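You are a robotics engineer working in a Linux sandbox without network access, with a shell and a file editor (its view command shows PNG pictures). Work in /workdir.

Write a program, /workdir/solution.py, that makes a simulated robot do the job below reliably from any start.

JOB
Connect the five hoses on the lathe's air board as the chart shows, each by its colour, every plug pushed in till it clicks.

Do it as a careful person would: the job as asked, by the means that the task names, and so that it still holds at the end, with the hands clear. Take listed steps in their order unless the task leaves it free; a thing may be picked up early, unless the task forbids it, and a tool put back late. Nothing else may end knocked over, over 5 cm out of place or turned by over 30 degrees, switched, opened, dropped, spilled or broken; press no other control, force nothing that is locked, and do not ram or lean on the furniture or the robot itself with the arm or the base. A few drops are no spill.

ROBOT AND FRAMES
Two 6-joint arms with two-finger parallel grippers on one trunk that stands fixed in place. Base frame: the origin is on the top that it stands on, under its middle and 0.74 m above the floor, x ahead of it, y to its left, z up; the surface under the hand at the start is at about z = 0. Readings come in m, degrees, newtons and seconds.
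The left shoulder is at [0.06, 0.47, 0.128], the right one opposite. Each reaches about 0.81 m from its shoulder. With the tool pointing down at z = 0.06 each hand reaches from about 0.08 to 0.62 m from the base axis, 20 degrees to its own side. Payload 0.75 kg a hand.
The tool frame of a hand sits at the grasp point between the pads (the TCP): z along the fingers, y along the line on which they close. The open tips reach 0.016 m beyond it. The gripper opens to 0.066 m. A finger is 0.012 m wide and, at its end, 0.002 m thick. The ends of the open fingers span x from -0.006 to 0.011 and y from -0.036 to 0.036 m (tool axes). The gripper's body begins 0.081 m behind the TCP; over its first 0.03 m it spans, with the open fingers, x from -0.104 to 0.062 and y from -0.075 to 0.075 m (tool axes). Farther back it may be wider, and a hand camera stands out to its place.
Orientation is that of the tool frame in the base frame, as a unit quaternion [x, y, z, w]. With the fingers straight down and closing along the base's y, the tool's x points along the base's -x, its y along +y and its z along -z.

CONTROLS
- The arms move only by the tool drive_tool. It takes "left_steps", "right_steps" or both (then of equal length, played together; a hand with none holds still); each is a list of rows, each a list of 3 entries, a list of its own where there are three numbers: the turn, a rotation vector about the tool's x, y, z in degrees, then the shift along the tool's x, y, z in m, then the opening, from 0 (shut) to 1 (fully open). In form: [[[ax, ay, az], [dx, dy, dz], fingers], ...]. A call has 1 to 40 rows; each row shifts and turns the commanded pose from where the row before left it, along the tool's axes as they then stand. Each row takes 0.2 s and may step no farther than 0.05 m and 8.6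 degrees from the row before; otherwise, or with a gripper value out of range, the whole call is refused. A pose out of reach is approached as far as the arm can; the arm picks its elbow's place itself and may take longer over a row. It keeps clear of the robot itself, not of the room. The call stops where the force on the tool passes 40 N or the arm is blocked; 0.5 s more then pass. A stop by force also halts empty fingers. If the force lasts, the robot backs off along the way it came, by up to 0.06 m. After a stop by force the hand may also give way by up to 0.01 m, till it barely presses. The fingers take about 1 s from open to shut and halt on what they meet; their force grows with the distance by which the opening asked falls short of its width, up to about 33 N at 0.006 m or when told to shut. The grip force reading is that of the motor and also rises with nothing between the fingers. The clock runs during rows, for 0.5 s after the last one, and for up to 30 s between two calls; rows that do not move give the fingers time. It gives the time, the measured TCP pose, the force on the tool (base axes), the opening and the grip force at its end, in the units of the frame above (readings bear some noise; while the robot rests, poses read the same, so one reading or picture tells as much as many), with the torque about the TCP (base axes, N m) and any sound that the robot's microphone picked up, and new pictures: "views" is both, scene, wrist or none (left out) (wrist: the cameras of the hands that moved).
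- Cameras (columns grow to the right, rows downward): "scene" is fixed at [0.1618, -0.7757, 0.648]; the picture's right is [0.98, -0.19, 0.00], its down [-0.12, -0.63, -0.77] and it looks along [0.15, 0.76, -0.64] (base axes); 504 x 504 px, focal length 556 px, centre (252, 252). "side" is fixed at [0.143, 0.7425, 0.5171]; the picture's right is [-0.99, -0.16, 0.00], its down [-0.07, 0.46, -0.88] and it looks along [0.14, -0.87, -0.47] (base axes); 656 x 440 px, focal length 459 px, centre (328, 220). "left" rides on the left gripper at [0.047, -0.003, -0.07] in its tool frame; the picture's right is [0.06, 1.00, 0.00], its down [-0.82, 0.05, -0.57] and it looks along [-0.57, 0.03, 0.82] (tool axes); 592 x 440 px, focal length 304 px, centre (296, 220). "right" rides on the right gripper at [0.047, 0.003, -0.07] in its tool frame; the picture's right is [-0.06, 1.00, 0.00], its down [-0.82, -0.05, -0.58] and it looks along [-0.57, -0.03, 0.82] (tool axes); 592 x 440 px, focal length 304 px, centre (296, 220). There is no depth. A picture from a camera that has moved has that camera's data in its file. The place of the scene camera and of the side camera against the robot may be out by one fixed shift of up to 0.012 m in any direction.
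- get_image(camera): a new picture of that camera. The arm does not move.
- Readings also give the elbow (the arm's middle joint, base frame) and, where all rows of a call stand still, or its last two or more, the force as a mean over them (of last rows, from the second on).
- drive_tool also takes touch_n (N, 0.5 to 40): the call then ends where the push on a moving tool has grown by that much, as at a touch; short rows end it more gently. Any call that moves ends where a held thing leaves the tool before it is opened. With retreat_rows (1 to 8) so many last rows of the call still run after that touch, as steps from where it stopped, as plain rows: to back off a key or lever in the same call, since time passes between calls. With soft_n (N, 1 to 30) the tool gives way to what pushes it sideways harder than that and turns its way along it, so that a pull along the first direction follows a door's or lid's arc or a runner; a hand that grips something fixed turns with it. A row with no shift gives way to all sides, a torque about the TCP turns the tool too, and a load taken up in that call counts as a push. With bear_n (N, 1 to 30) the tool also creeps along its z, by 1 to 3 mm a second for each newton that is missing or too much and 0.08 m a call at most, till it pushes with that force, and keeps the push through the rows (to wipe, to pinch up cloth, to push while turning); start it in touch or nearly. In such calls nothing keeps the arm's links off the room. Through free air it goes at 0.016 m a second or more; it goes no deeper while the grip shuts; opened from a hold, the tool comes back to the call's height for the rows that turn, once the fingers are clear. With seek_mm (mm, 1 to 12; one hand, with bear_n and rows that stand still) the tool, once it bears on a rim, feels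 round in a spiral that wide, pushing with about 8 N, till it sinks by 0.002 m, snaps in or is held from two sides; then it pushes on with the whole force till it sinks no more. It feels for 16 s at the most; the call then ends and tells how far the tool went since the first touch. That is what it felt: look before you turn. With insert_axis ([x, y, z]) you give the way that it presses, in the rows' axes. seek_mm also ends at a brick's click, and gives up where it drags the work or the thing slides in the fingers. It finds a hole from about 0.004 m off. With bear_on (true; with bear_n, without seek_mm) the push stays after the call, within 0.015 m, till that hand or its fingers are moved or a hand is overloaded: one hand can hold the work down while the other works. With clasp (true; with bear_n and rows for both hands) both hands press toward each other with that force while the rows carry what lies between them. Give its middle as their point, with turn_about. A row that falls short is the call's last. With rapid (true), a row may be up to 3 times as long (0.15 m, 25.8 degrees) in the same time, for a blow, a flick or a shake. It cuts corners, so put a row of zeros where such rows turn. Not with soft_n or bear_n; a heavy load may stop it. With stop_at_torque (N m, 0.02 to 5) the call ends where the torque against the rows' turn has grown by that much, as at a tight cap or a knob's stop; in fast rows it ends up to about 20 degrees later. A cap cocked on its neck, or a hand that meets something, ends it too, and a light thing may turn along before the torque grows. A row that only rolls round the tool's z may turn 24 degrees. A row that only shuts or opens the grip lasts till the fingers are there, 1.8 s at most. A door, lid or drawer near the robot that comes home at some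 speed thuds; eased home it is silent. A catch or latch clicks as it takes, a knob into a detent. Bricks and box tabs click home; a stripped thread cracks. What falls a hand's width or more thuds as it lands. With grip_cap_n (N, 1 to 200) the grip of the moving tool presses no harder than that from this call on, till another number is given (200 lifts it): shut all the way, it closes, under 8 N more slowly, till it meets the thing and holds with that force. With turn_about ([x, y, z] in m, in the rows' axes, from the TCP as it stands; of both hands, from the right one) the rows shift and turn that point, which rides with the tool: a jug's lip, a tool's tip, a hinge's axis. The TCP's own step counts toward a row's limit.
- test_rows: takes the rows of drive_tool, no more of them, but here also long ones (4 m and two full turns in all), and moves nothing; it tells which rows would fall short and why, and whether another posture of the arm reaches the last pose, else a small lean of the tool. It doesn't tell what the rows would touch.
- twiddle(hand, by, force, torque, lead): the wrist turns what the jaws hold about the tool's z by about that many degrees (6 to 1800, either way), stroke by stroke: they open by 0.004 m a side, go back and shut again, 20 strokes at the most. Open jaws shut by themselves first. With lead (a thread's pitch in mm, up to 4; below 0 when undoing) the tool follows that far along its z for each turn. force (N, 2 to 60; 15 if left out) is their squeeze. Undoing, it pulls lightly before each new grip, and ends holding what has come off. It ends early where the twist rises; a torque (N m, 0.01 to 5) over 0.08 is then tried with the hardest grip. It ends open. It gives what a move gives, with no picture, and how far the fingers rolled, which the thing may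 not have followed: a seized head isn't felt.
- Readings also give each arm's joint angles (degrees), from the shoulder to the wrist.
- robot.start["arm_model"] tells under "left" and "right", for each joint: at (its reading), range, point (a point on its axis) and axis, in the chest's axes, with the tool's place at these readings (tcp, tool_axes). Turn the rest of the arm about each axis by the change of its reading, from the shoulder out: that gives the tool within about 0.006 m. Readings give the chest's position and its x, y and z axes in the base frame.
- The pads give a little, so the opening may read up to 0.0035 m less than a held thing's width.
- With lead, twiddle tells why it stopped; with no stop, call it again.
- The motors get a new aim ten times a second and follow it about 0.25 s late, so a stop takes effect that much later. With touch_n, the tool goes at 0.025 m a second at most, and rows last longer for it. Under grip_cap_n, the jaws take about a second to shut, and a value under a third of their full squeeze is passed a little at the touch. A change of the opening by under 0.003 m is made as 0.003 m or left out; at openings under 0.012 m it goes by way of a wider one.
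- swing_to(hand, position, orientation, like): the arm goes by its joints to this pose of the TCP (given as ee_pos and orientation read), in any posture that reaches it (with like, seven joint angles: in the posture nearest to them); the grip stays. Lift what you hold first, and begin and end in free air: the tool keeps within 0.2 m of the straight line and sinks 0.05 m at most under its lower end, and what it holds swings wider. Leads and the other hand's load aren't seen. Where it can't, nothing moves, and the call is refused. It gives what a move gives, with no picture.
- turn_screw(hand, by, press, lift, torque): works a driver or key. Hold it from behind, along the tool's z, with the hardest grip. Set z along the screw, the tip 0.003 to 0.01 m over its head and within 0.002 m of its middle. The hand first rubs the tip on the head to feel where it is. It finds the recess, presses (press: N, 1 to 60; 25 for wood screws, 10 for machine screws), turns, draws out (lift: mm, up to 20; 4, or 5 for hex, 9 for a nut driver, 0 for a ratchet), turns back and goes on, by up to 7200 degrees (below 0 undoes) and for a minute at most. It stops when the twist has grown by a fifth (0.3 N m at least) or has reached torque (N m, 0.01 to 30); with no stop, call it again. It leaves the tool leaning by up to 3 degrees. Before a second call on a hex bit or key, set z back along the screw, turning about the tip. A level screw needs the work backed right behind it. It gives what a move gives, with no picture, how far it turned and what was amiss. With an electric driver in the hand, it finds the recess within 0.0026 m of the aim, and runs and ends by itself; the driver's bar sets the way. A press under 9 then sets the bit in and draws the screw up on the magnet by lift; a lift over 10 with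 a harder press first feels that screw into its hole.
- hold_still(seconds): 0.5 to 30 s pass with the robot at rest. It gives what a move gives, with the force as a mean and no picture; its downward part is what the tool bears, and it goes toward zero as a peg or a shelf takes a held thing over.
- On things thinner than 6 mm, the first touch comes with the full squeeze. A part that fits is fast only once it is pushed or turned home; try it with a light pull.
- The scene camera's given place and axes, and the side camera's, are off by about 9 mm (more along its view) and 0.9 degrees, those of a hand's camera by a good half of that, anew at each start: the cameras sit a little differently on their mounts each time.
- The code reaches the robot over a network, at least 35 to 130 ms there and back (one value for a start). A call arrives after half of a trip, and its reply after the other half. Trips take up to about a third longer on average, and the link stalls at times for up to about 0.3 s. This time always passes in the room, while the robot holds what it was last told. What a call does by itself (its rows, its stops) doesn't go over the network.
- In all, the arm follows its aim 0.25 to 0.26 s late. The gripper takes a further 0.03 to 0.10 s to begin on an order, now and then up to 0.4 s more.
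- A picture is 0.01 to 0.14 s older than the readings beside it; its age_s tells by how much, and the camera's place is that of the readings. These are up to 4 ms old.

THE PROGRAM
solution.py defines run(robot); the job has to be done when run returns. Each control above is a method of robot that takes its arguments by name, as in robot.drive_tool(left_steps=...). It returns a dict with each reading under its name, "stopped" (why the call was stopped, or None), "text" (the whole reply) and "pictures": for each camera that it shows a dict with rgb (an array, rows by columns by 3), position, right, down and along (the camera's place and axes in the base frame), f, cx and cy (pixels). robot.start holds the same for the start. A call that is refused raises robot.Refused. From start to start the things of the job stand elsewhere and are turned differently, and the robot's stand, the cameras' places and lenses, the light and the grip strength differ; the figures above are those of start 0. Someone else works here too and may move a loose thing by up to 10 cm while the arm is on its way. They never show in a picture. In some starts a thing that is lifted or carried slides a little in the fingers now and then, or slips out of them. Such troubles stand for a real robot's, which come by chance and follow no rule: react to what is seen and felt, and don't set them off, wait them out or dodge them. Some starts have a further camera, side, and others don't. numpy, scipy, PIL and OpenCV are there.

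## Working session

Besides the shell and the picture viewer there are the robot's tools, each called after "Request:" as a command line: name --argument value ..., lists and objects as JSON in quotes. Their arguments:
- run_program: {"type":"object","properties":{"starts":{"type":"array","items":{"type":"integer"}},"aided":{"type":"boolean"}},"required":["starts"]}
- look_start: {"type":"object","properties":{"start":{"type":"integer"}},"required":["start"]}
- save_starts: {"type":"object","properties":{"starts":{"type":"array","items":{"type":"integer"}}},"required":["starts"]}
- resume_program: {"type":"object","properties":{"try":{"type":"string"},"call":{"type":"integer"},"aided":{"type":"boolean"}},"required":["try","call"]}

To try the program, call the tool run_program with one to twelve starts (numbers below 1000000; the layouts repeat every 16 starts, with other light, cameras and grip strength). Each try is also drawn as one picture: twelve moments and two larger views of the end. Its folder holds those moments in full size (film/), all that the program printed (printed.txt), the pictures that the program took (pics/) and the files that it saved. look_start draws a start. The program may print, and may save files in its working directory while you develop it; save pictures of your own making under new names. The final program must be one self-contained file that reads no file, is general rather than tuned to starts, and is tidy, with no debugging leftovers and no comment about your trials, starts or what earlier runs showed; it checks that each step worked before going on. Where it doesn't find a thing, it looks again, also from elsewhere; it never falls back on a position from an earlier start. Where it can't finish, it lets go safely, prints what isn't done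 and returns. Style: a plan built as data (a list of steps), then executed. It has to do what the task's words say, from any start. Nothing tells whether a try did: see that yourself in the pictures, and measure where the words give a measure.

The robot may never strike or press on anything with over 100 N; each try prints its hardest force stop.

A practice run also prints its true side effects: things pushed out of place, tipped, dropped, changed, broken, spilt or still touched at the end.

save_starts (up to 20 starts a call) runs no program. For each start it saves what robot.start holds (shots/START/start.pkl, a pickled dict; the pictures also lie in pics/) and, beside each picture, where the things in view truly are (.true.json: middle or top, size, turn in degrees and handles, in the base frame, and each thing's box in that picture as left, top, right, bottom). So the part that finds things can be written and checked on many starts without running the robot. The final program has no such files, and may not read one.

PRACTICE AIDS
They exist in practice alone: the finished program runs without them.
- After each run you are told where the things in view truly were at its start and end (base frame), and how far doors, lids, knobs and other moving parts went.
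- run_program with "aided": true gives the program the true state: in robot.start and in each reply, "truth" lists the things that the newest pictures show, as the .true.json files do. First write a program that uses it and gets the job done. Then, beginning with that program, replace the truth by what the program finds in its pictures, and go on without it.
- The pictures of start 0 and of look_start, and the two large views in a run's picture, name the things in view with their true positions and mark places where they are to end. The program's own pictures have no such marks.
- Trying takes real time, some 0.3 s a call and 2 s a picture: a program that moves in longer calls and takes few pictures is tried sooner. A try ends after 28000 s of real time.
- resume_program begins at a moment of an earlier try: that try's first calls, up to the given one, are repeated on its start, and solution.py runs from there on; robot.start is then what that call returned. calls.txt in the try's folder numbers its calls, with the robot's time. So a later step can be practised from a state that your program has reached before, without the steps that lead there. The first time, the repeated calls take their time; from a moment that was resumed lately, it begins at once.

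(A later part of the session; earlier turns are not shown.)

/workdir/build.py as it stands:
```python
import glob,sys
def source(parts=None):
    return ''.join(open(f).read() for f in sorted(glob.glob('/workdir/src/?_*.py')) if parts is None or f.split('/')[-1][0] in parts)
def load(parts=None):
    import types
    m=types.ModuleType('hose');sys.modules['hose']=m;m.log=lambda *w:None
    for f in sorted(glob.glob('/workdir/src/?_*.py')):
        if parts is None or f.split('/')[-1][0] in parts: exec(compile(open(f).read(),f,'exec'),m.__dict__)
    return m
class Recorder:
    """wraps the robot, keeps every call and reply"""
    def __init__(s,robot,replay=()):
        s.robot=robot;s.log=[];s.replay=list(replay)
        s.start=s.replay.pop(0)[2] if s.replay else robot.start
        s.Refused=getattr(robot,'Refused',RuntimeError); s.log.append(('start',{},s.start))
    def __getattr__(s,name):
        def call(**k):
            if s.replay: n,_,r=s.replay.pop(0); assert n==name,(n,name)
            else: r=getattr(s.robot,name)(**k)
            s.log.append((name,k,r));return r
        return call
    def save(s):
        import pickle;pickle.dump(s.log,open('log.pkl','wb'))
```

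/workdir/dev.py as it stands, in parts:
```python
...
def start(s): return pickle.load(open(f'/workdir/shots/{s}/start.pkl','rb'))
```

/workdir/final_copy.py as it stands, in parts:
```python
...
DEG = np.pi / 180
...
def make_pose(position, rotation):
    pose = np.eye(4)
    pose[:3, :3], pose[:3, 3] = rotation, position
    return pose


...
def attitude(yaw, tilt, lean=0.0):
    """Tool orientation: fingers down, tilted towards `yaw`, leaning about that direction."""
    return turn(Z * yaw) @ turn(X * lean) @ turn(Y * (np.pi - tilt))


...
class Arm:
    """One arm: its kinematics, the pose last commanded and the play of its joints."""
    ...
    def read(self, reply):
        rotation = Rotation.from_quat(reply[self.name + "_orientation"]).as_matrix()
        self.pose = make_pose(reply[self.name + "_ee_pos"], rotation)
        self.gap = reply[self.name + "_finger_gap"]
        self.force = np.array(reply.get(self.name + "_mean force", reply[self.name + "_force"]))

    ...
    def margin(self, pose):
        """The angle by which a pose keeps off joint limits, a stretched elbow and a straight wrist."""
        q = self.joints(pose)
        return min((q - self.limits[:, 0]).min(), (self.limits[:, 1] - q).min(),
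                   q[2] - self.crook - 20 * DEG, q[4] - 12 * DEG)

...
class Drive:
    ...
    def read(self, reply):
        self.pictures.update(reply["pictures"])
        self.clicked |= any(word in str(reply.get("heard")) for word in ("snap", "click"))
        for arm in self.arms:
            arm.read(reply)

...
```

View /workdir/runs/033_start320000/film.png

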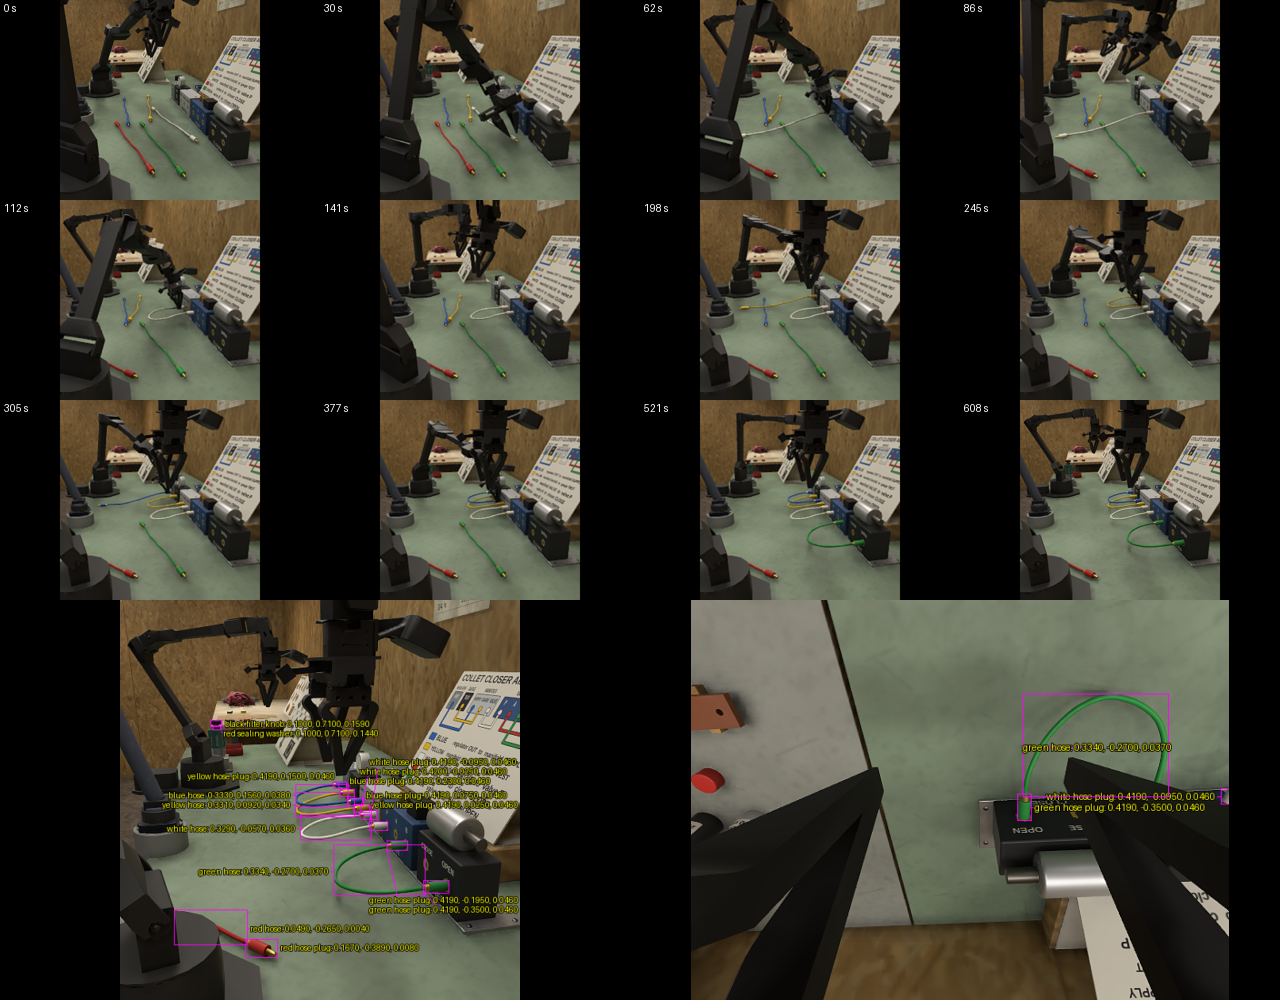

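```bash
cd /workdir/runs/033_start320000 && ls; cat printed.txt; ls film; ls pics | wc -l; ls pics | head -20; head -30 calls.txt; tail -5 calls.txt
```

```text
calls.txt
film
film.png
pics
printed.txt
solution.py
Not done: the red hose from A to CLOSE.
00_0s.png
01_30s.png
02_62s.png
03_86s.png
04_112s.png
05_141s.png
06_198s.png
07_245s.png
08_305s.png
09_377s.png
10_521s.png
11_608s.png
396
000_left.json
000_left.png
000_right.json
000_right.png
000_scene.json
000_scene.png
000_side.json
000_side.png
001_left.json
001_left.png
001_right.json
001_right.png
002_left.json
002_left.png
002_right.json
002_right.png
003_left.json
003_left.png
003_right.json
003_right.png
1 2.0 s drive_tool
2 3.4 s drive_tool
3 4.8 s drive_tool
4 6.9 s drive_tool
5 8.6 s drive_tool
6 10.3 s drive_tool
7 12.0 s drive_tool
8 13.6 s drive_tool
9 23.9 s test_rows
10 27.6 s drive_tool
11 29.6 s drive_tool
12 30.6 s drive_tool
13 31.9 s drive_tool
14 33.0 s drive_tool
15 34.7 s drive_tool
16 37.9 s drive_tool
17 40.4 s hold_still
18 43.0 s drive_tool
19 44.9 s drive_tool
20 46.4 s drive_tool
21 47.3 s drive_tool
22 48.1 s drive_tool
23 48.9 s drive_tool
24 49.6 s drive_tool
25 50.4 s drive_tool
26 51.1 s drive_tool
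27 51.9 s drive_tool
28 52.7 s drive_tool
29 53.4 s drive_tool
30 54.2 s drive_tool
387 598.4 s drive_tool
388 599.9 s drive_tool
389 601.9 s drive_tool
390 603.5 s drive_tool
391 608.4 s drive_tool
```

```bash
cd /workdir/runs/033_start320000 && ls pics/*.png | sed -n 1,60p | xargs -n1 basename | tr '\n' ' '; cat /workdir/mont.py
```

```text
000_left.png 000_right.png 000_scene.png 000_side.png 001_left.png 001_right.png 002_left.png 002_right.png 003_left.png 003_right.png 004_left.png 004_right.png 006_left.png 006_right.png 007_left.png 007_right.png 008_left.png 008_right.png 010_left.png 010_right.png 013_left.png 013_right.png 014_right.png 024_right.png 025_right.png 058_right.png 060_left.png 060_right.png 061_left.png 061_right.png 062_left.png 062_right.png 066_left.png 066_right.png 068_right.png 074_right.png 076_right.png 108_right.png 109_left.png 109_right.png 110_left.png 110_right.png 112_left.png 112_right.png 115_left.png 115_right.png 116_left.png 124_left.png 126_left.png 156_left.png 158_left.png 158_right.png 159_left.png 159_right.png 160_left.png 160_right.png 163_left.png 163_right.png 164_left.png 170_left.png import sys,cv2,numpy as np
def mont(files,out,cols=3,scale=1.0,flip=True):
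    ims=[]
    for f in files:
        im=cv2.imread(f) if isinstance(f,str) else f
        if isinstance(f,str) and flip and ('_left' in f or '_right' in f): im=np.ascontiguousarray(im[::-1,::-1])
        im=cv2.resize(im,None,fx=scale,fy=scale,interpolation=cv2.INTER_AREA if scale<1 else cv2.INTER_CUBIC)
        if isinstance(f,str): cv2.putText(im,f.split('/')[-1][:-4],(4,16),0,.5,(255,0,255),1)
        ims.append(im)
    w=max(i.shape[1] for i in ims);h=max(i.shape[0] for i in ims)
    cols=min(cols,len(ims))
    M=np.zeros((h*((len(ims)+cols-1)//cols),w*cols,3),np.uint8)
    for k,i in enumerate(ims): M[(k//cols)*h:(k//cols)*h+i.shape[0],(k%cols)*w:(k%cols)*w+i.shape[1]]=i
    cv2.imwrite(out,M)
if __name__=='__main__':
    mont(sys.argv[4:],sys.argv[1],int(sys.argv[2]),float(sys.argv[3]))
```

```bash
cd /workdir/runs/033_start320000 && python3 -c "
from PIL import Image
ims=[Image.open('film/'+n) for n in ['00_0s.png','01_30s.png','02_62s.png','03_86s.png']]
print([i.size for i in ims])
w,h=ims[0].size
m=Image.new('RGB',(2*w,2*h))
for k,i in enumerate(ims): m.paste(i,((k%2)*w,(k//2)*h))
m.save('/workdir/v/a.png')"
```

```text
[(640, 400), (640, 400), (640, 400), (640, 400)]
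```

View /workdir/v/a.png

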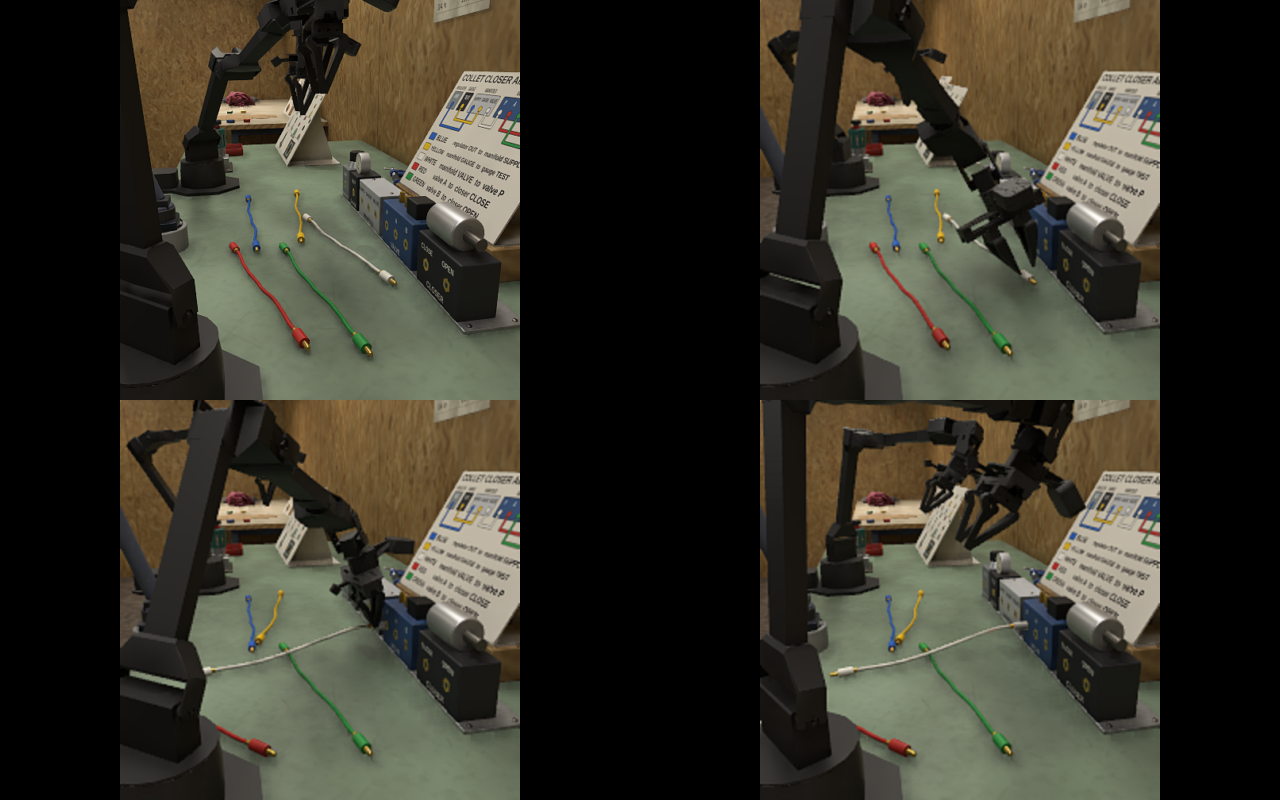

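```bash
cd /workdir/runs/033_start320000 && ls pics/*.png | tail -64 | xargs -n1 basename | tr '\n' ' '; python3 /workdir/mont.py /workdir/v/a.png 3 0.75 pics/008_right.png pics/010_right.png pics/024_right.png pics/060_right.png pics/061_right.png pics/062_right.png; grep -n test_rows calls.txt | tail -40 | tr '\n' ' '
```

```text
402_left.png 404_right.png 405_right.png 406_right.png 407_left.png 407_right.png 408_left.png 408_right.png 409_left.png 409_right.png 410_left.png 410_right.png 412_left.png 412_right.png 413_left.png 413_right.png 414_left.png 414_right.png 415_left.png 415_right.png 416_left.png 416_right.png 417_left.png 417_right.png 418_left.png 418_right.png 419_left.png 419_right.png 420_left.png 420_right.png 421_left.png 421_right.png 422_left.png 422_right.png 423_left.png 423_right.png 424_left.png 424_right.png 425_left.png 425_right.png 426_left.png 426_right.png 428_left.png 428_right.png 429_left.png 429_right.png 430_left.png 430_right.png 431_left.png 431_right.png 432_left.png 432_right.png 433_left.png 433_right.png 434_left.png 434_right.png 435_left.png 435_right.png 436_left.png 436_right.png 437_left.png 437_right.png 438_left.png 438_right.png 9:9 23.9 s test_rows 51:51 86.0 s test_rows 91:91 149.2 s test_rows 133:133 208.6 s test_rows 176:176 275.1 s test_rows 219:219 333.6 s test_rows 259:259 391.1 s test_rows 303:303 448.8 s test_rows 
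```

View /workdir/v/a.png

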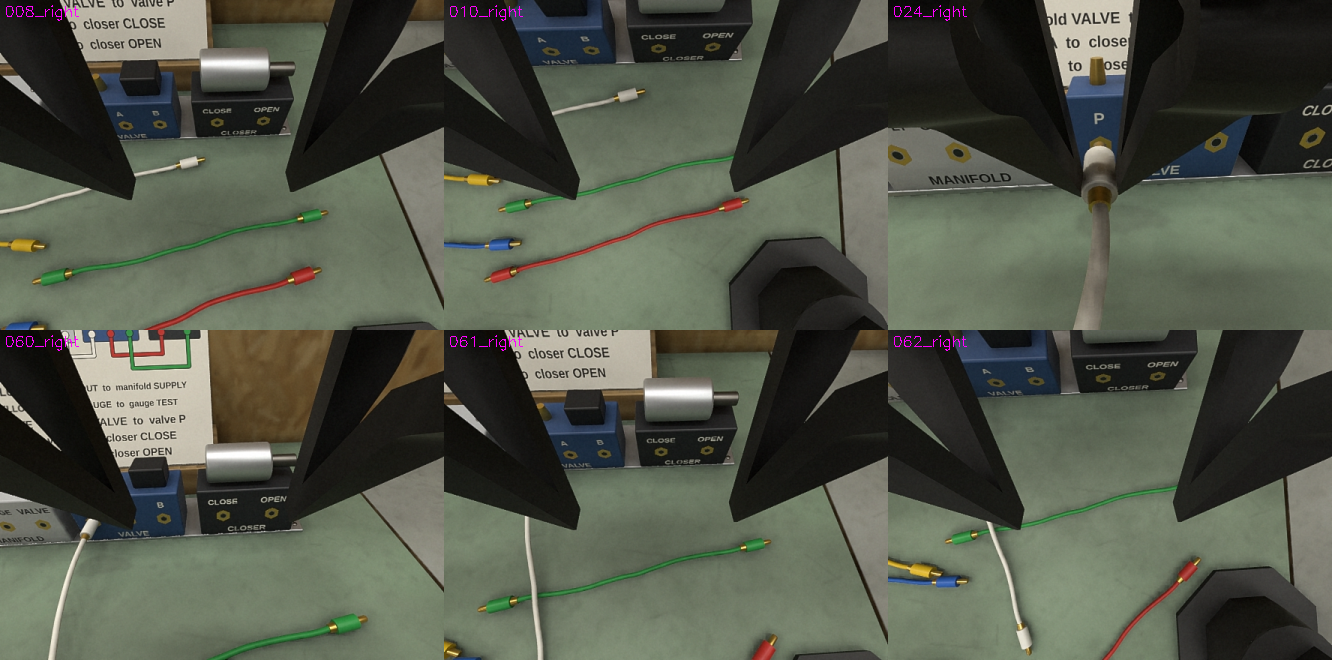

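```bash
cd /workdir/runs/033_start320000 && python3 /workdir/mont.py /workdir/v/a.png 3 0.75 pics/414_right.png pics/415_right.png pics/418_right.png pics/420_right.png pics/421_right.png pics/436_right.png pics/426_right.png pics/435_right.png pics/438_right.png
```

```text
(no output)
```

View /workdir/v/a.png

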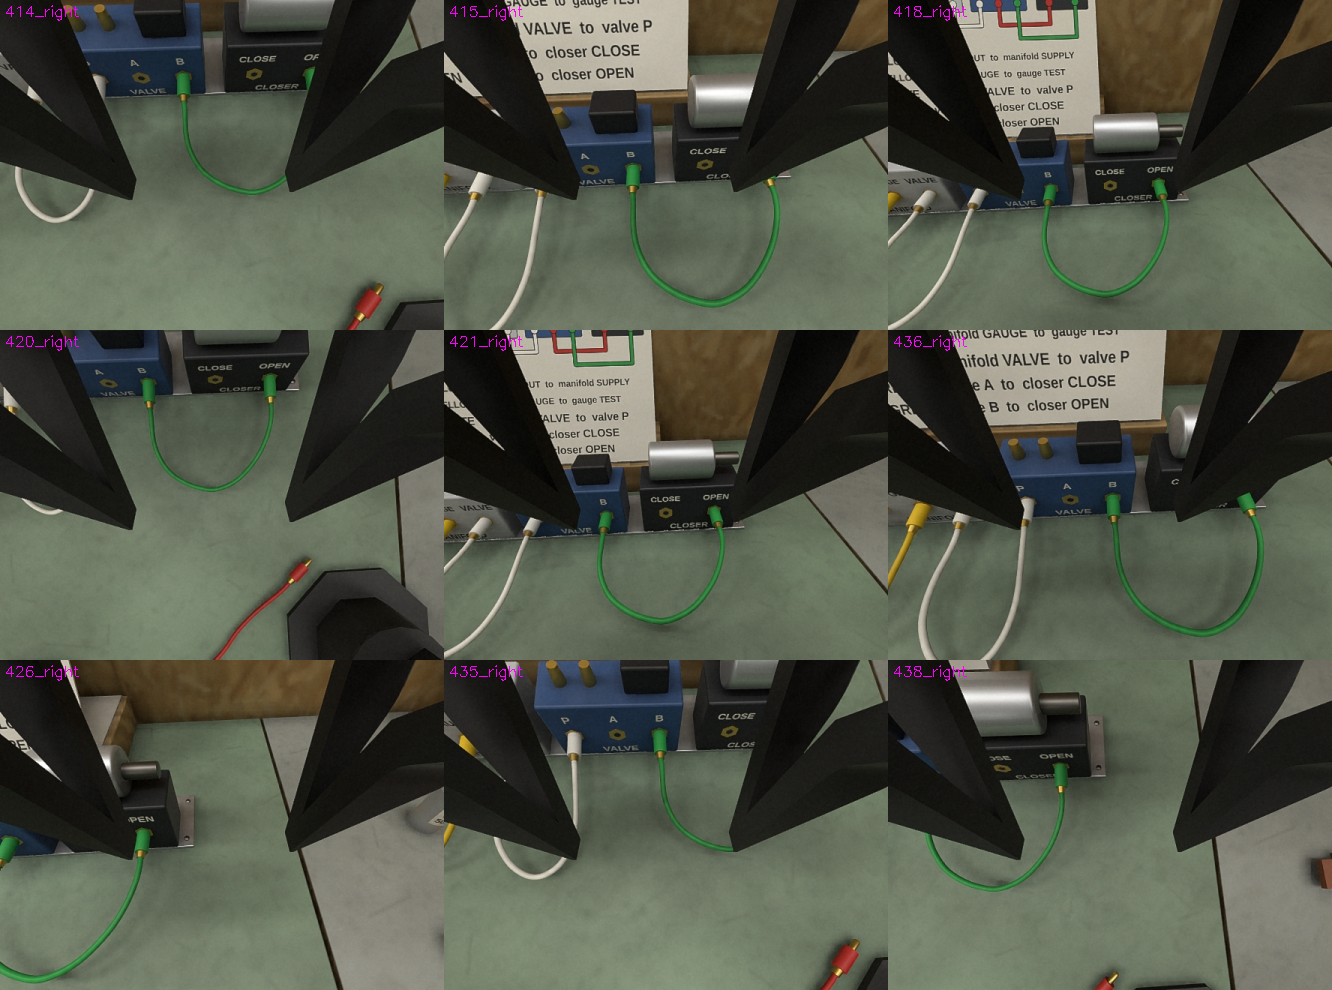

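```bash
cd /workdir && ls src; wc -l src/*; cat mk.py; cat final.py; cat x10.py | head -60; cat ed.py; cat show.py
```

```text
a_head.py
b_arm.py
c_see.py
d_plug.py
e_cal.py
f_bench.py
g_plan.py
h_job.py
  106 src/a_head.py
  208 src/b_arm.py
  124 src/c_see.py
  145 src/d_plug.py
  120 src/e_cal.py
   84 src/f_bench.py
  236 src/g_plan.py
  555 src/h_job.py
 1578 total
"""solution.py = the src parts + a recorder that writes o.txt, log.pkl (needs no other file)"""
import build,sys,re
dev=open('/workdir/devrun.py').read()
rec=open('/workdir/build.py').read();rec=rec[rec.index('class Recorder'):]
extra=''.join(open(f).read() for f in sys.argv[1:])
src=build.source()
tail='\n\n'+rec+dev[dev.index('def fmt'):dev.index('def readlog')].replace('build.','')+'''
import pickle,traceback,sys
'''+extra+'''
plain_run=run
def run(robot):
    global log
    R=Rec(robot);out=open('o.txt','w');open('src.py','w').write(SOURCE)
    def log(*w): print(len(R.log)-1,*map(fmt,w),file=out,flush=True)
    VIEWS=[];old=Job.view
    def view(s,arm,*a,**k):
        r=old(s,arm,*a,**k);fr=sys._getframe(1)
        while fr.f_code.co_name.startswith('<'): fr=fr.f_back
        t=fr.f_locals.get('task');g=lambda p:None if p is None else (p.colour,p.centre.copy(),p.axis.copy())
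        VIEWS.append(dict(call=len(R.log)-1,arm=arm.name,pose=r[0].pose.copy(),gain=s.gains[arm],mount=s.calibration.mount(arm),board=s.board,plugged=set(s.plugged),
            kind=fr.f_code.co_name,held=g(t.held) if t else None,plug=g(t.plug) if t else None,port=t.port if t else None,tool=s.tool(arm),gap=arm.gap))
        return r
    Job.view=view
    try: plain_run(R)
    except Exception: traceback.print_exc(file=out);out.flush();raise
    finally: R.save();pickle.dump(VIEWS,open('views.pkl','wb'))
SOURCE='''+repr('def log(*w): pass\n'+src+extra)+'\n'
open('/workdir/solution.py','w').write(src+tail);compile(src+tail,'s','exec')
"""solution.py without logging"""
import build,re
s=''.join(l for l in build.source().splitlines(True) if not re.match(r'\s*log\(',l))
assert 'log(' not in s;compile(s,'s','exec');open('/workdir/solution.py','w').write(s);open('/workdir/final_copy.py','w').write(s)
_rng=[None];_carry=Job.carry;_dropped=set()
def carry(s,task):
    if _rng[0] is None: _rng[0]=np.random.default_rng(int(abs(s.board[1,3])*1e7))
    r=_rng[0];second=task.lay_yaw is None
    if task.port not in _dropped and r.random()<(0.7 if second else 0.3):
        _dropped.add(task.port)
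        line=task.arm.line(s.tool(task.arm),arrival_pose(s.board,task),0.03)
        k=r.integers(len(line)+2)
        s.try_move({task.arm:[line[k] if k<len(line) else s.look_pose(task)]},stride=0.03,look=False)
        log('DROP',k,len(line))
        s.drive.grip(task.arm,0.024);s.drive.grip(task.arm,0)
    _carry(s,task)
for _p in PLANS.values(): _p[:]=[carry if f is _carry else f for f in _p]
def sub(f,*pairs):
    s=open('/workdir/src/'+f).read()
    for a,b in zip(pairs[::2],pairs[1::2]):
        assert s.count(a)==1,(f,s.count(a),a);s=s.replace(a,b)
    open('/workdir/src/'+f,'w').write(s)
def between(f,a,b,new):
    s=open('/workdir/src/'+f).read();i=s.index(a);j=s.index(b,i) if b else len(s)
    open('/workdir/src/'+f,'w').write(s[:i]+new+s[j:])
"""python3 show.py run cols scale call[l|r][:x0,y0,x1,y1] ... -> v/t.png (pictures turned upright)"""
import sys,devrun,cv2,numpy as np,mont,glob
def pics(L,spec):
    crop=None
    if ':' in spec: spec,c=spec.split(':');crop=list(map(int,c.split(',')))
    side={'l':['left'],'r':['right']}.get(spec[-1],['left','right']);i=int(spec.rstrip('lr'))
    out=[]
    for s in side:
        p=L[i][2]['pictures'].get(s)
        if p is None: continue
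        im=np.ascontiguousarray(p['rgb'][::-1,::-1,::-1])
        if crop: im=np.ascontiguousarray(im[crop[1]:crop[3],crop[0]:crop[2]])
        out.append((f'{i}{s[0]}',im))
    return out
if __name__=='__main__':
    ims=[];sc=float(sys.argv[2]);L=None
    for a in sys.argv[3:]:
        if '_start' in a: L=devrun.readlog(f'/workdir/runs/{a}/log.pkl');continue
        for n,im in pics(L,a):
            im=cv2.resize(im,None,fx=sc,fy=sc,interpolation=cv2.INTER_AREA if sc<1 else cv2.INTER_CUBIC)
            cv2.putText(im,n,(4,16),0,.5,(255,0,255),1);ims.append(im)
    mont.mont(ims,'/workdir/v/t.png',int(sys.argv[1]),1.0)
```

```bash
cd /workdir && cp -r src src_033 && cp solution.py sol_033.py && cat > solution.py <<'EOF'
def run(robot):
    for i in range(4):
        robot.get_image(camera="scene")
        robot.get_image(camera="side")
        robot.hold_still(seconds=0.5)
EOF
```

```text
(no output)
```

Request:
resume_program --try "033_start320000" --call 16

```text
start 320000: the program ran to its end; ended at 43 s after 12 calls; force stops 0; side effects: ab white hose b is still touched; picture: runs/034_start320000/film.png
truly, at the start (base frame, m): blue hose middle [0.181, 0.119, 0.004]; blue hose plug middle [0.181, 0.29, 0.007], turned -127.0 degrees; blue hose plug middle [0.181, -0.052, 0.007], turned -114.0 degrees; yellow hose middle [0.293, 0.143, 0.004]; yellow hose plug middle [0.313, 0.312, 0.007], turned -128.0 degrees; yellow hose plug middle [0.273, -0.027, 0.007], turned -132.0 degrees; white hose middle [0.345, -0.07, 0.004]; white hose plug middle [0.306, 0.096, 0.007], turned -110.0 degrees; white hose plug middle [0.385, -0.237, 0.007], turned -108.0 degrees; red hose middle [0.179, -0.213, 0.004]; red hose plug middle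 [0.139, -0.047, 0.007], turned -115.0 degrees; red hose plug middle [0.219, -0.38, 0.007], turned -105.0 degrees; green hose middle [0.263, -0.239, 0.004]; green hose plug middle [0.233, -0.07, 0.007], turned -114.0 degrees; green hose plug middle [0.292, -0.407, 0.007], turned -112.0 degrees; hose chart middle [0.644, -0.06, 0.193], turned -90.0 degrees
truly, at the end (base frame, m): blue hose middle [0.179, 0.119, 0.004]; blue hose plug middle [0.181, 0.29, 0.008], turned -91.0 degrees; blue hose plug middle [0.173, -0.052, 0.007], turned -49.0 degrees; yellow hose middle [0.235, 0.147, 0.004]; yellow hose plug middle [0.27, 0.314, 0.008], turned -10.0 degrees; yellow hose plug middle [0.19, -0.018, 0.007], turned 165.0 degrees; white hose middle [0.145, -0.125, 0.188]; white hose plug middle [0.142, -0.116, 0.023], turned 161.0 degrees; white hose plug middle [0.232, -0.119, 0.303], turned -82.0 degrees; red hose middle [0.171, -0.215, 0.004]; red hose plug middle [0.124, -0.051, 0.008], turned -164.0 degrees; red hose plug middle [0.218, -0.38, 0.008], turned 14.0 degrees; green hose middle [0.263, -0.239, 0.004]; green hose plug middle [0.233, -0.07, 0.007], turned -113.0 degrees; green hose plug middle [0.292, -0.407, 0.007], turned -112.0 degrees; black filter knob middle [0.1, 0.71, 0.159], turned -90.0 degrees
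```

```bash
cd /workdir/runs/034_start320000 && ls pics/*.png | xargs -n1 basename | tr '\n' ' '; python3 /workdir/mont.py /workdir/v/a.png 2 1.0 $(ls pics/*_side.png | tail -4)
```

```text
023_scene.png 024_side.png 026_scene.png 027_side.png 029_scene.png 030_side.png 032_scene.png 033_side.png 
```

View /workdir/v/a.png

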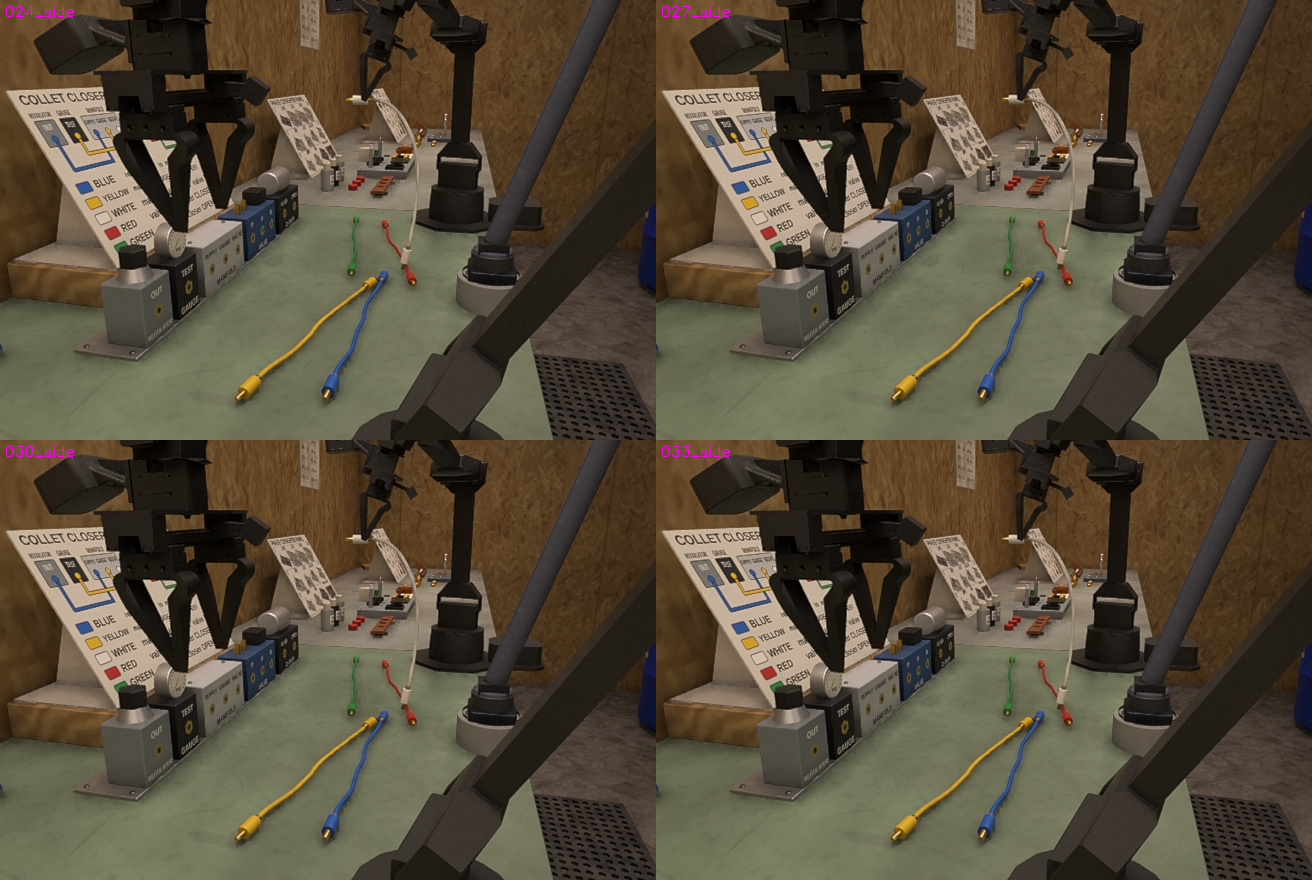

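Request:
resume_program --try "033_start320000" --call 18

```text
start 320000: the program ran to its end; ended at 48 s after 12 calls; force stops 0; side effects: ab white hose b is still touched; picture: runs/035_start320000/film.png
truly, at the start (base frame, m): blue hose middle [0.181, 0.119, 0.004]; blue hose plug middle [0.181, 0.29, 0.007], turned -127.0 degrees; blue hose plug middle [0.181, -0.052, 0.007], turned -114.0 degrees; yellow hose middle [0.293, 0.143, 0.004]; yellow hose plug middle [0.313, 0.312, 0.007], turned -128.0 degrees; yellow hose plug middle [0.273, -0.027, 0.007], turned -132.0 degrees; white hose middle [0.345, -0.07, 0.004]; white hose plug middle [0.306, 0.096, 0.007], turned -110.0 degrees; white hose plug middle [0.385, -0.237, 0.007], turned -108.0 degrees; red hose middle [0.179, -0.213, 0.004]; red hose plug middle [0.139, -0.047, 0.007], turned -115.0 degrees; red hose plug middle [0.219, -0.38, 0.007], turned -105.0 degrees; green hose middle [0.263, -0.239, 0.004]; green hose plug middle [0.233, -0.07, 0.007], turned -114.0 degrees; green hose plug middle [0.292, -0.407, 0.007], turned -112.0 degrees; hose chart middle [0.644, -0.06, 0.193], turned -90.0 degrees
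truly, at the end (base frame, m): blue hose middle [0.179, 0.119, 0.004]; blue hose plug middle [0.181, 0.29, 0.008], turned -91.0 degrees; blue hose plug middle [0.173, -0.052, 0.007], turned -49.0 degrees; yellow hose middle [0.235, 0.147, 0.004]; yellow hose plug middle [0.27, 0.314, 0.008], turned -10.0 degrees; yellow hose plug middle [0.19, -0.018, 0.007], turned 165.0 degrees; white hose middle [0.183, -0.122, 0.043]; white hose plug middle [0.026, -0.176, 0.009], turned 125.0 degrees; white hose plug middle [0.345, -0.096, 0.081], turned -90.0 degrees; red hose middle [0.046, -0.268, 0.004]; red hose plug middle [-0.081, -0.156, -0.009], turned -169.0 degrees; red hose plug middle [0.169, -0.386, 0.008], turned 44.0 degrees; green hose middle [0.263, -0.239, 0.004]; green hose plug middle [0.233, -0.07, 0.007], turned -113.0 degrees; green hose plug middle [0.292, -0.407, 0.007], turned -112.0 degrees; hose chart middle [0.644, -0.06, 0.193], turned -90.0 degrees
```

```bash
cd /workdir/runs/035_start320000 && python3 /workdir/mont.py /workdir/v/a.png 2 1.0 $(ls pics/*_side.png | tail -4)
```

```text
(no output)
```

View /workdir/v/a.png

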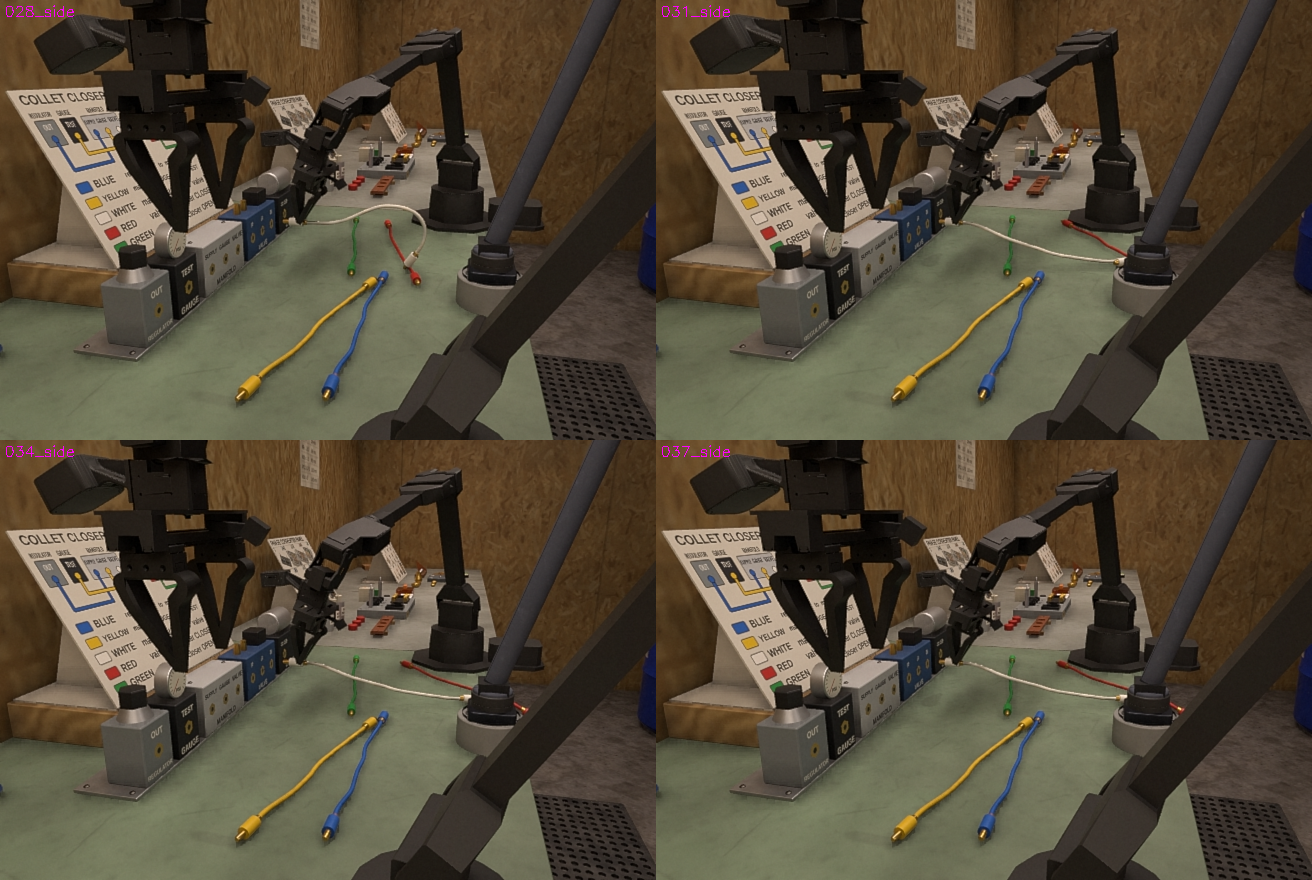

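```bash
cd /workdir && cp sol_033.py solution.py && ls runs | grep -E '^0(2[6-9]|30)' | tr '\n' ' '; echo; head -40 runs/028_start96/o.txt 2>/dev/null | cut -c1-260 || true; grep -n "log(" src/*.py | cut -c1-220; sed -n 1,30p t_plan.py
```

```text
026_start5 026_start6 026_start7 027_start10 027_start11 027_start12 027_start8 028_start101 028_start105 028_start109 028_start110 028_start111 028_start96 028_start98 029_start16 029_start17 029_start18 029_start19 029_start21 029_start22 029_start23 029_start25 030_start24 030_start26 030_start27 030_start28 030_start29 030_start30 
8 bench [[white (378.4 -236.8 7.0) -75 0.76 0.0300] [red (212.4 -380.0 7.5) -75 0.74 0.0300] [red (133.0 -50.8 7.9) 104 0.73 0.0300] [blue (175.4 -51.9 8.2) -92 0.73 0.0300] [blue (177.7 285.0 6.9) 89 0.71 0.0300] [white (302.5 89.2 6.7) 102 0.70 0.0115] [yell
9 task right P (378.4 -236.8 7.0) 20.00 20.00 0.0000 -2.86 7.50 
10 hover 0.0024 (378.4 -238.6 6.0) (221.2 -975.1 13.4) 0.75 0.0300
11 close (378.9 -238.4 6.7) (214.9 -976.6 2.4) 0.64
13 down (0.1 0.3 1.6) (1.4 2.5 7.4)
18 held (-1.4 -0.3 16.1) (-941.1 -9.4 338.0) 0.66 0.0136 [SUPPLY GAUGE CLOSE P]
19 held (-1.5 -0.4 16.3) (-943.9 -15.0 329.8) 0.66 0.0136 [P]
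19 align 0.0022
21 feed 0.0000 (-9.5 -11.2 -1.2) (-9.8 -0.7 -0.9) 0.0136
22 feed 0.0000 (-9.1 -12.1 -1.6) (-8.0 0.5 1.1) 0.0136
23 feed 0.92 (-9.1 -11.9 -0.3) (-7.7 0.5 0.4) 0.0136
24 feed 0.0000 (-9.1 -10.4 -0.9) (-5.4 -0.4 0.7) 0.0136
25 feed 0.0000 (-10.2 -12.6 -1.6) (-4.5 -0.1 -0.2) 0.0136
26 feed 0.0000 (-9.3 -12.0 -1.6) (-3.2 0.5 -0.0) 0.0136
27 feed 0.0000 (-9.2 -10.4 -1.3) (-1.8 0.5 0.2) 0.0136
28 feed 0.0000 (-8.9 -11.3 -1.3) (-0.7 -0.1 0.4) 0.0136
29 feed 0.0463 (-9.7 -12.3 -1.5) (0.2 0.2 -0.3) 0.0136
30 feed 0.42 (-9.7 -12.3 -0.7) (1.3 0.2 0.2) 0.0136
31 feed 1.51 (-9.4 -11.3 0.8) (2.1 0.2 0.1) 0.0136
32 feed 3.06 (-12.1 -12.3 0.2) (2.6 -0.0 0.3) 0.0136
33 feed 4.55 (-13.3 -13.8 -1.5) (3.2 -0.1 0.2) 0.0136
34 feed 6.07 (-15.0 -13.6 -0.6) (3.8 0.2 0.3) 0.0136
35 feed 5.36 (-7.0 -2.2 0.8) (5.4 -0.0 0.2) 0.0136
36 feed 7.55 (-10.3 -6.1 0.1) (5.7 -0.0 0.1) 0.0136
37 feed 8.63 (-17.2 -11.8 -2.4) (6.5 -0.0 0.1) 0.0136
38 feed 10.31 (-20.4 -13.9 -0.6) (7.0 0.1 0.1) 0.0136
39 feed 12.52 (-17.9 -10.6 -0.2) (7.3 -0.1 0.3) 0.0136
40 feed 14.08 (-22.1 -9.8 0.4) (7.8 -0.2 0.3) 0.0136
41 feed 16.24 (-22.4 -6.9 0.1) (8.1 -0.4 0.3) 0.0136
42 feed 17.29 (-27.3 -8.0 -0.1) (8.9 -0.7 0.2) 0.0136
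43 feed 19.46 (-25.6 -2.5 1.0) (9.2 -0.8 0.2) 0.0136
44 feed 20.35 (-26.8 -1.7 0.0) (10.1 -0.9 0.1) 0.0136
45 feed 22.29 (-29.1 -2.9 0.5) (10.5 -1.1 0.1) 0.0136
46 feed 23.33 (-26.7 1.6 0.4) (11.3 -1.0 0.2) 0.0136
47 fed True (-30.8 -3.2 -1.3) (12.1 -1.0 0.2)
51 depth P 0.0118 0.65 [[0.93 (0.0 -0.2 0.2)]]
54 bench [[red (212.3 -380.7 7.3) -75 0.75 0.0300] [yellow (188.7 -23.3 8.6) -105 0.74 0.0152] [red (130.3 -52.3 7.7) 105 0.73 0.0300] [blue (171.6 -51.0 7.1) -91 0.73 0.0083] [blue (175.5 285.0 6.8) 89 0.72 0.0300] [yellow (278.4 303.3 7.6) 74 0.70 0.0300] [g
55 task right VALVE (76.9 -125.1 6.6) 20.00 0.0000 0.0000 -29.96 None 
56 hover 0.0013 (75.7 -124.6 4.4) (-990.6 -136.4 14.5) 0.75 0.0300
57 close (76.1 -124.5 6.7) (-991.6 -129.6 -4.5) 0.54
src/h_job.py:55:            log("down", -miss, arm.force)
src/h_job.py:153:            log("hover", moved, seen.centre, seen.axis, seen.match, near.room(seen))
src/h_job.py:165:            log("close", seen.centre, seen.axis, seen.match)
src/h_job.py:240:        log("held", held.centre, held.axis, held.match, arm.gap, ports)
src/h_job.py:281:            log("align", off)
src/h_job.py:303:            log("seen", self.tip_offset(task))
src/h_job.py:326:            log("rim", touch, aside)
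src/h_job.py:348:            log("feed", float(force), arm.force, off, arm.gap)
src/h_job.py:360:                log("STOP")
src/h_job.py:362:        log("fed", self.drive.clicked, arm.force, (self.tool(arm) - line)[:3, 3])
src/h_job.py:384:                log("open")
src/h_job.py:387:            log("depth", task.port, depth, match)
src/h_job.py:421:        log("regrip")
src/h_job.py:430:        log("shoulder", [15])
src/h_job.py:464:            log("bench", [(p.colour, p.centre, round(p.yaw / DEG), p.match, self.bench.room(p)) for p in self.bench.plugs])
src/h_job.py:470:            log("task", task.arm.name, task.port, task.plug.centre if task.plug else np.zeros(3), task.tilt / DEG, task.lean / DEG, task.port_lean / DEG, task.cost, None if task.lay_yaw is None else task
src/h_job.py:507:            log("SETBACK", setback)
src/h_job.py:524:            log("verify", port, 0)
src/h_job.py:552:    log("left", PORT_Y.keys() - job.secure)
import build,devrun,numpy as np,pickle,glob,json,time
H=build.load();D=H.DEG
for s in (2,7,8,10,13,14,15):
    st=pickle.load(open(f'shots/{s}/start.pkl','rb'));arms=[H.Arm(n,st) for n in('left','right')]
    T={}
    for f in glob.glob(f'shots/{s}/pics/*.true.json'):
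        j=json.load(open(f));j=j if isinstance(j,list) else j.get('things',j)
        for t in j: T[(t['name'],tuple(t['centre']))]=t
    face={2:.33,9:.38}.get(s,.43);b=H.Bench(H.make_pose([face,-.06,0],np.eye(3)),set())
    for c in H.CHART:
        P=[np.array(k[1]) for k in T if k[0]==c+' hose plug']
        if len(P)==2:
            for p,q in (P,P[::-1]): b.plugs.append(H.Plug(c,p,H.unit((p-q)*[1,1,0]),.7))
            b.hoses[c]=np.linspace(P[0],P[1],200)
    plugged=set();o=[];t0=time.time()
    while True:
        t=next(iter(H.ranked_tasks(b,arms,plugged,[])),None)
        if t is None: break
        o.append('*'*t.only_shift+f'{t.arm.name[0]}{t.port}({t.plug.centre[0]:.2f},{t.plug.centre[1]:.2f})/{t.lean/D:.0f} lay{(t.lay_yaw or 0)/D:.0f} c{t.cost:.1f}')
        plugged|=set(H.CHART[t.colour]);b.plugs=[p for p in b.plugs if p.colour!=t.colour];b.hoses[t.colour]=np.empty((0,3));b2=H.Bench(b.board,plugged);b.seats=b2.seats
    print(s,' | '.join(o),f'{time.time()-t0:.0f}s')
```

```bash
cd /workdir && cat > t_hi.py <<'EOF'
import pickle,numpy as np
exec(open('sol_033.py').read())
st=pickle.load(open('shots/0/start.pkl','rb')) if __import__('os').path.exists('shots/0/start.pkl') else None
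if st is None:
    import glob;st=pickle.load(open(sorted(glob.glob('shots/*/start.pkl'))[0],'rb'))
R=Arm('right',st);L=Arm('left',st)
print(R.lengths,R.crook/DEG,R.limits/DEG)
np.set_printoptions(linewidth=200,precision=0,suppress=True)
ys=np.arange(-0.45,0.21,0.05)
for z,tilt in ((0.32,20),(0.35,20),(0.38,20),(0.35,5)):
    print('z',z,'tilt',tilt,'  y:',np.round(ys*100))
    for x in (0.05,0.1,0.15,0.2,0.3,0.38):
        print(x,np.array([R.margin(make_pose([x,y,z],attitude(0,tilt*DEG)))/DEG for y in ys]))
EOF
python3 t_hi.py
```

```text
[0.30590007 0.29999188 0.19971375] 11.228078991217513 [[-175.  175.]
 [-104.   70.]
 [   2.  178.]
 [-175.  175.]
 [-105.  126.]
 [-175.  175.]]
z 0.32 tilt 20   y: [-45. -40. -35. -30. -25. -20. -15. -10.  -5.  -0.   5.  10.  15.  20.]
0.05 [-10.  -2.   5.  11.  15.  17.  17.  16.  12. -20. -20. -20. -20. -20.]
0.1 [-12.   3.  10.  15.  19.  20.  21.  19.  15. -14. -20. -20. -20. -20.]
0.15 [ 18.  15.  18.  21.  23.  24.  24.  22.  17. -13. -20. -20. -20. -20.]
0.2 [ 27.  26.  26.  27.  28.  28.  26.  24.  19. -20. -20. -20. -20. -20.]
0.3 [ 37.  37.  36.  36.  34.  33.  30.  26.   5. -20. -20. -20. -20. -20.]
0.38 [ 41.  41.  40.  38.  36.  34.  26.   9. -20. -20. -20. -20. -20. -20.]
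z 0.35 tilt 20   y: [-45. -40. -35. -30. -25. -20. -15. -10.  -5.  -0.   5.  10.  15.  20.]
0.05 [-15.  -7.   1.   6.  10.  11.  12.   9.   3. -20. -20. -20. -20. -20.]
0.1 [-16.  -2.   6.  10.  13.  15.  15.  13.   7. -20. -20. -20. -20. -20.]
0.15 [ 14.  11.  13.  16.  18.  19.  18.  15.   8. -20. -20. -20. -20. -20.]
0.2 [ 23.  21.  21.  22.  22.  22.  20.  17.   5. -20. -20. -20. -20. -20.]
0.3 [ 32.  32.  31.  30.  29.  27.  24.  15. -20. -20. -20. -20. -20. -20.]
0.38 [ 35.  35.  34.  32.  30.  27.  15. -20. -20. -20. -20. -20. -20. -20.]
z 0.38 tilt 20   y: [-45. -40. -35. -30. -25. -20. -15. -10.  -5.  -0.   5.  10.  15.  20.]
0.05 [-20. -12.  -4.   1.   4.   6.   5.   2. -20. -20. -20. -20. -20. -20.]
0.1 [-20.  -6.   1.   5.   8.   9.   8.   5. -20. -20. -20. -20. -20. -20.]
0.15 [  9.   7.   9.  11.  12.  13.  12.   8. -20. -20. -20. -20. -20. -20.]
0.2 [ 18.  16.  16.  16.  17.  16.  14.  10. -20. -20. -20. -20. -20. -20.]
0.3 [ 27.  26.  25.  24.  23.  20.  16.  -4. -20. -20. -20. -20. -20. -20.]
0.38 [ 29.  29.  28.  26.  23.  17.  -3. -20. -20. -20. -20. -20. -20. -20.]
z 0.35 tilt 5   y: [-45. -40. -35. -30. -25. -20. -15. -10.  -5.  -0.   5.  10.  15.  20.]
0.05 [ -7.   0.   5.   9.  12.  13.  12.   9.   1. -20. -20. -20. -20. -20.]
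0.1 [  0.   3.   7.  11.  13.  14.  13.  10.   2. -20. -20. -20. -20. -20.]
0.15 [  7.   8.  11.  13.  14.  15.  14.  10.  -3. -20. -20. -20. -20. -20.]
0.2 [ 11.  12.  14.  15.  16.  15.  14.   9. -20. -20. -20. -20. -20. -20.]
0.3 [ 17.  18.  18.  17.  17.  15.  11.  -9. -20. -20. -20. -20. -20. -20.]
0.38 [ 18.  18.  17.  16.  14.   9. -20. -20. -20. -20. -20. -20. -20. -20.]
```

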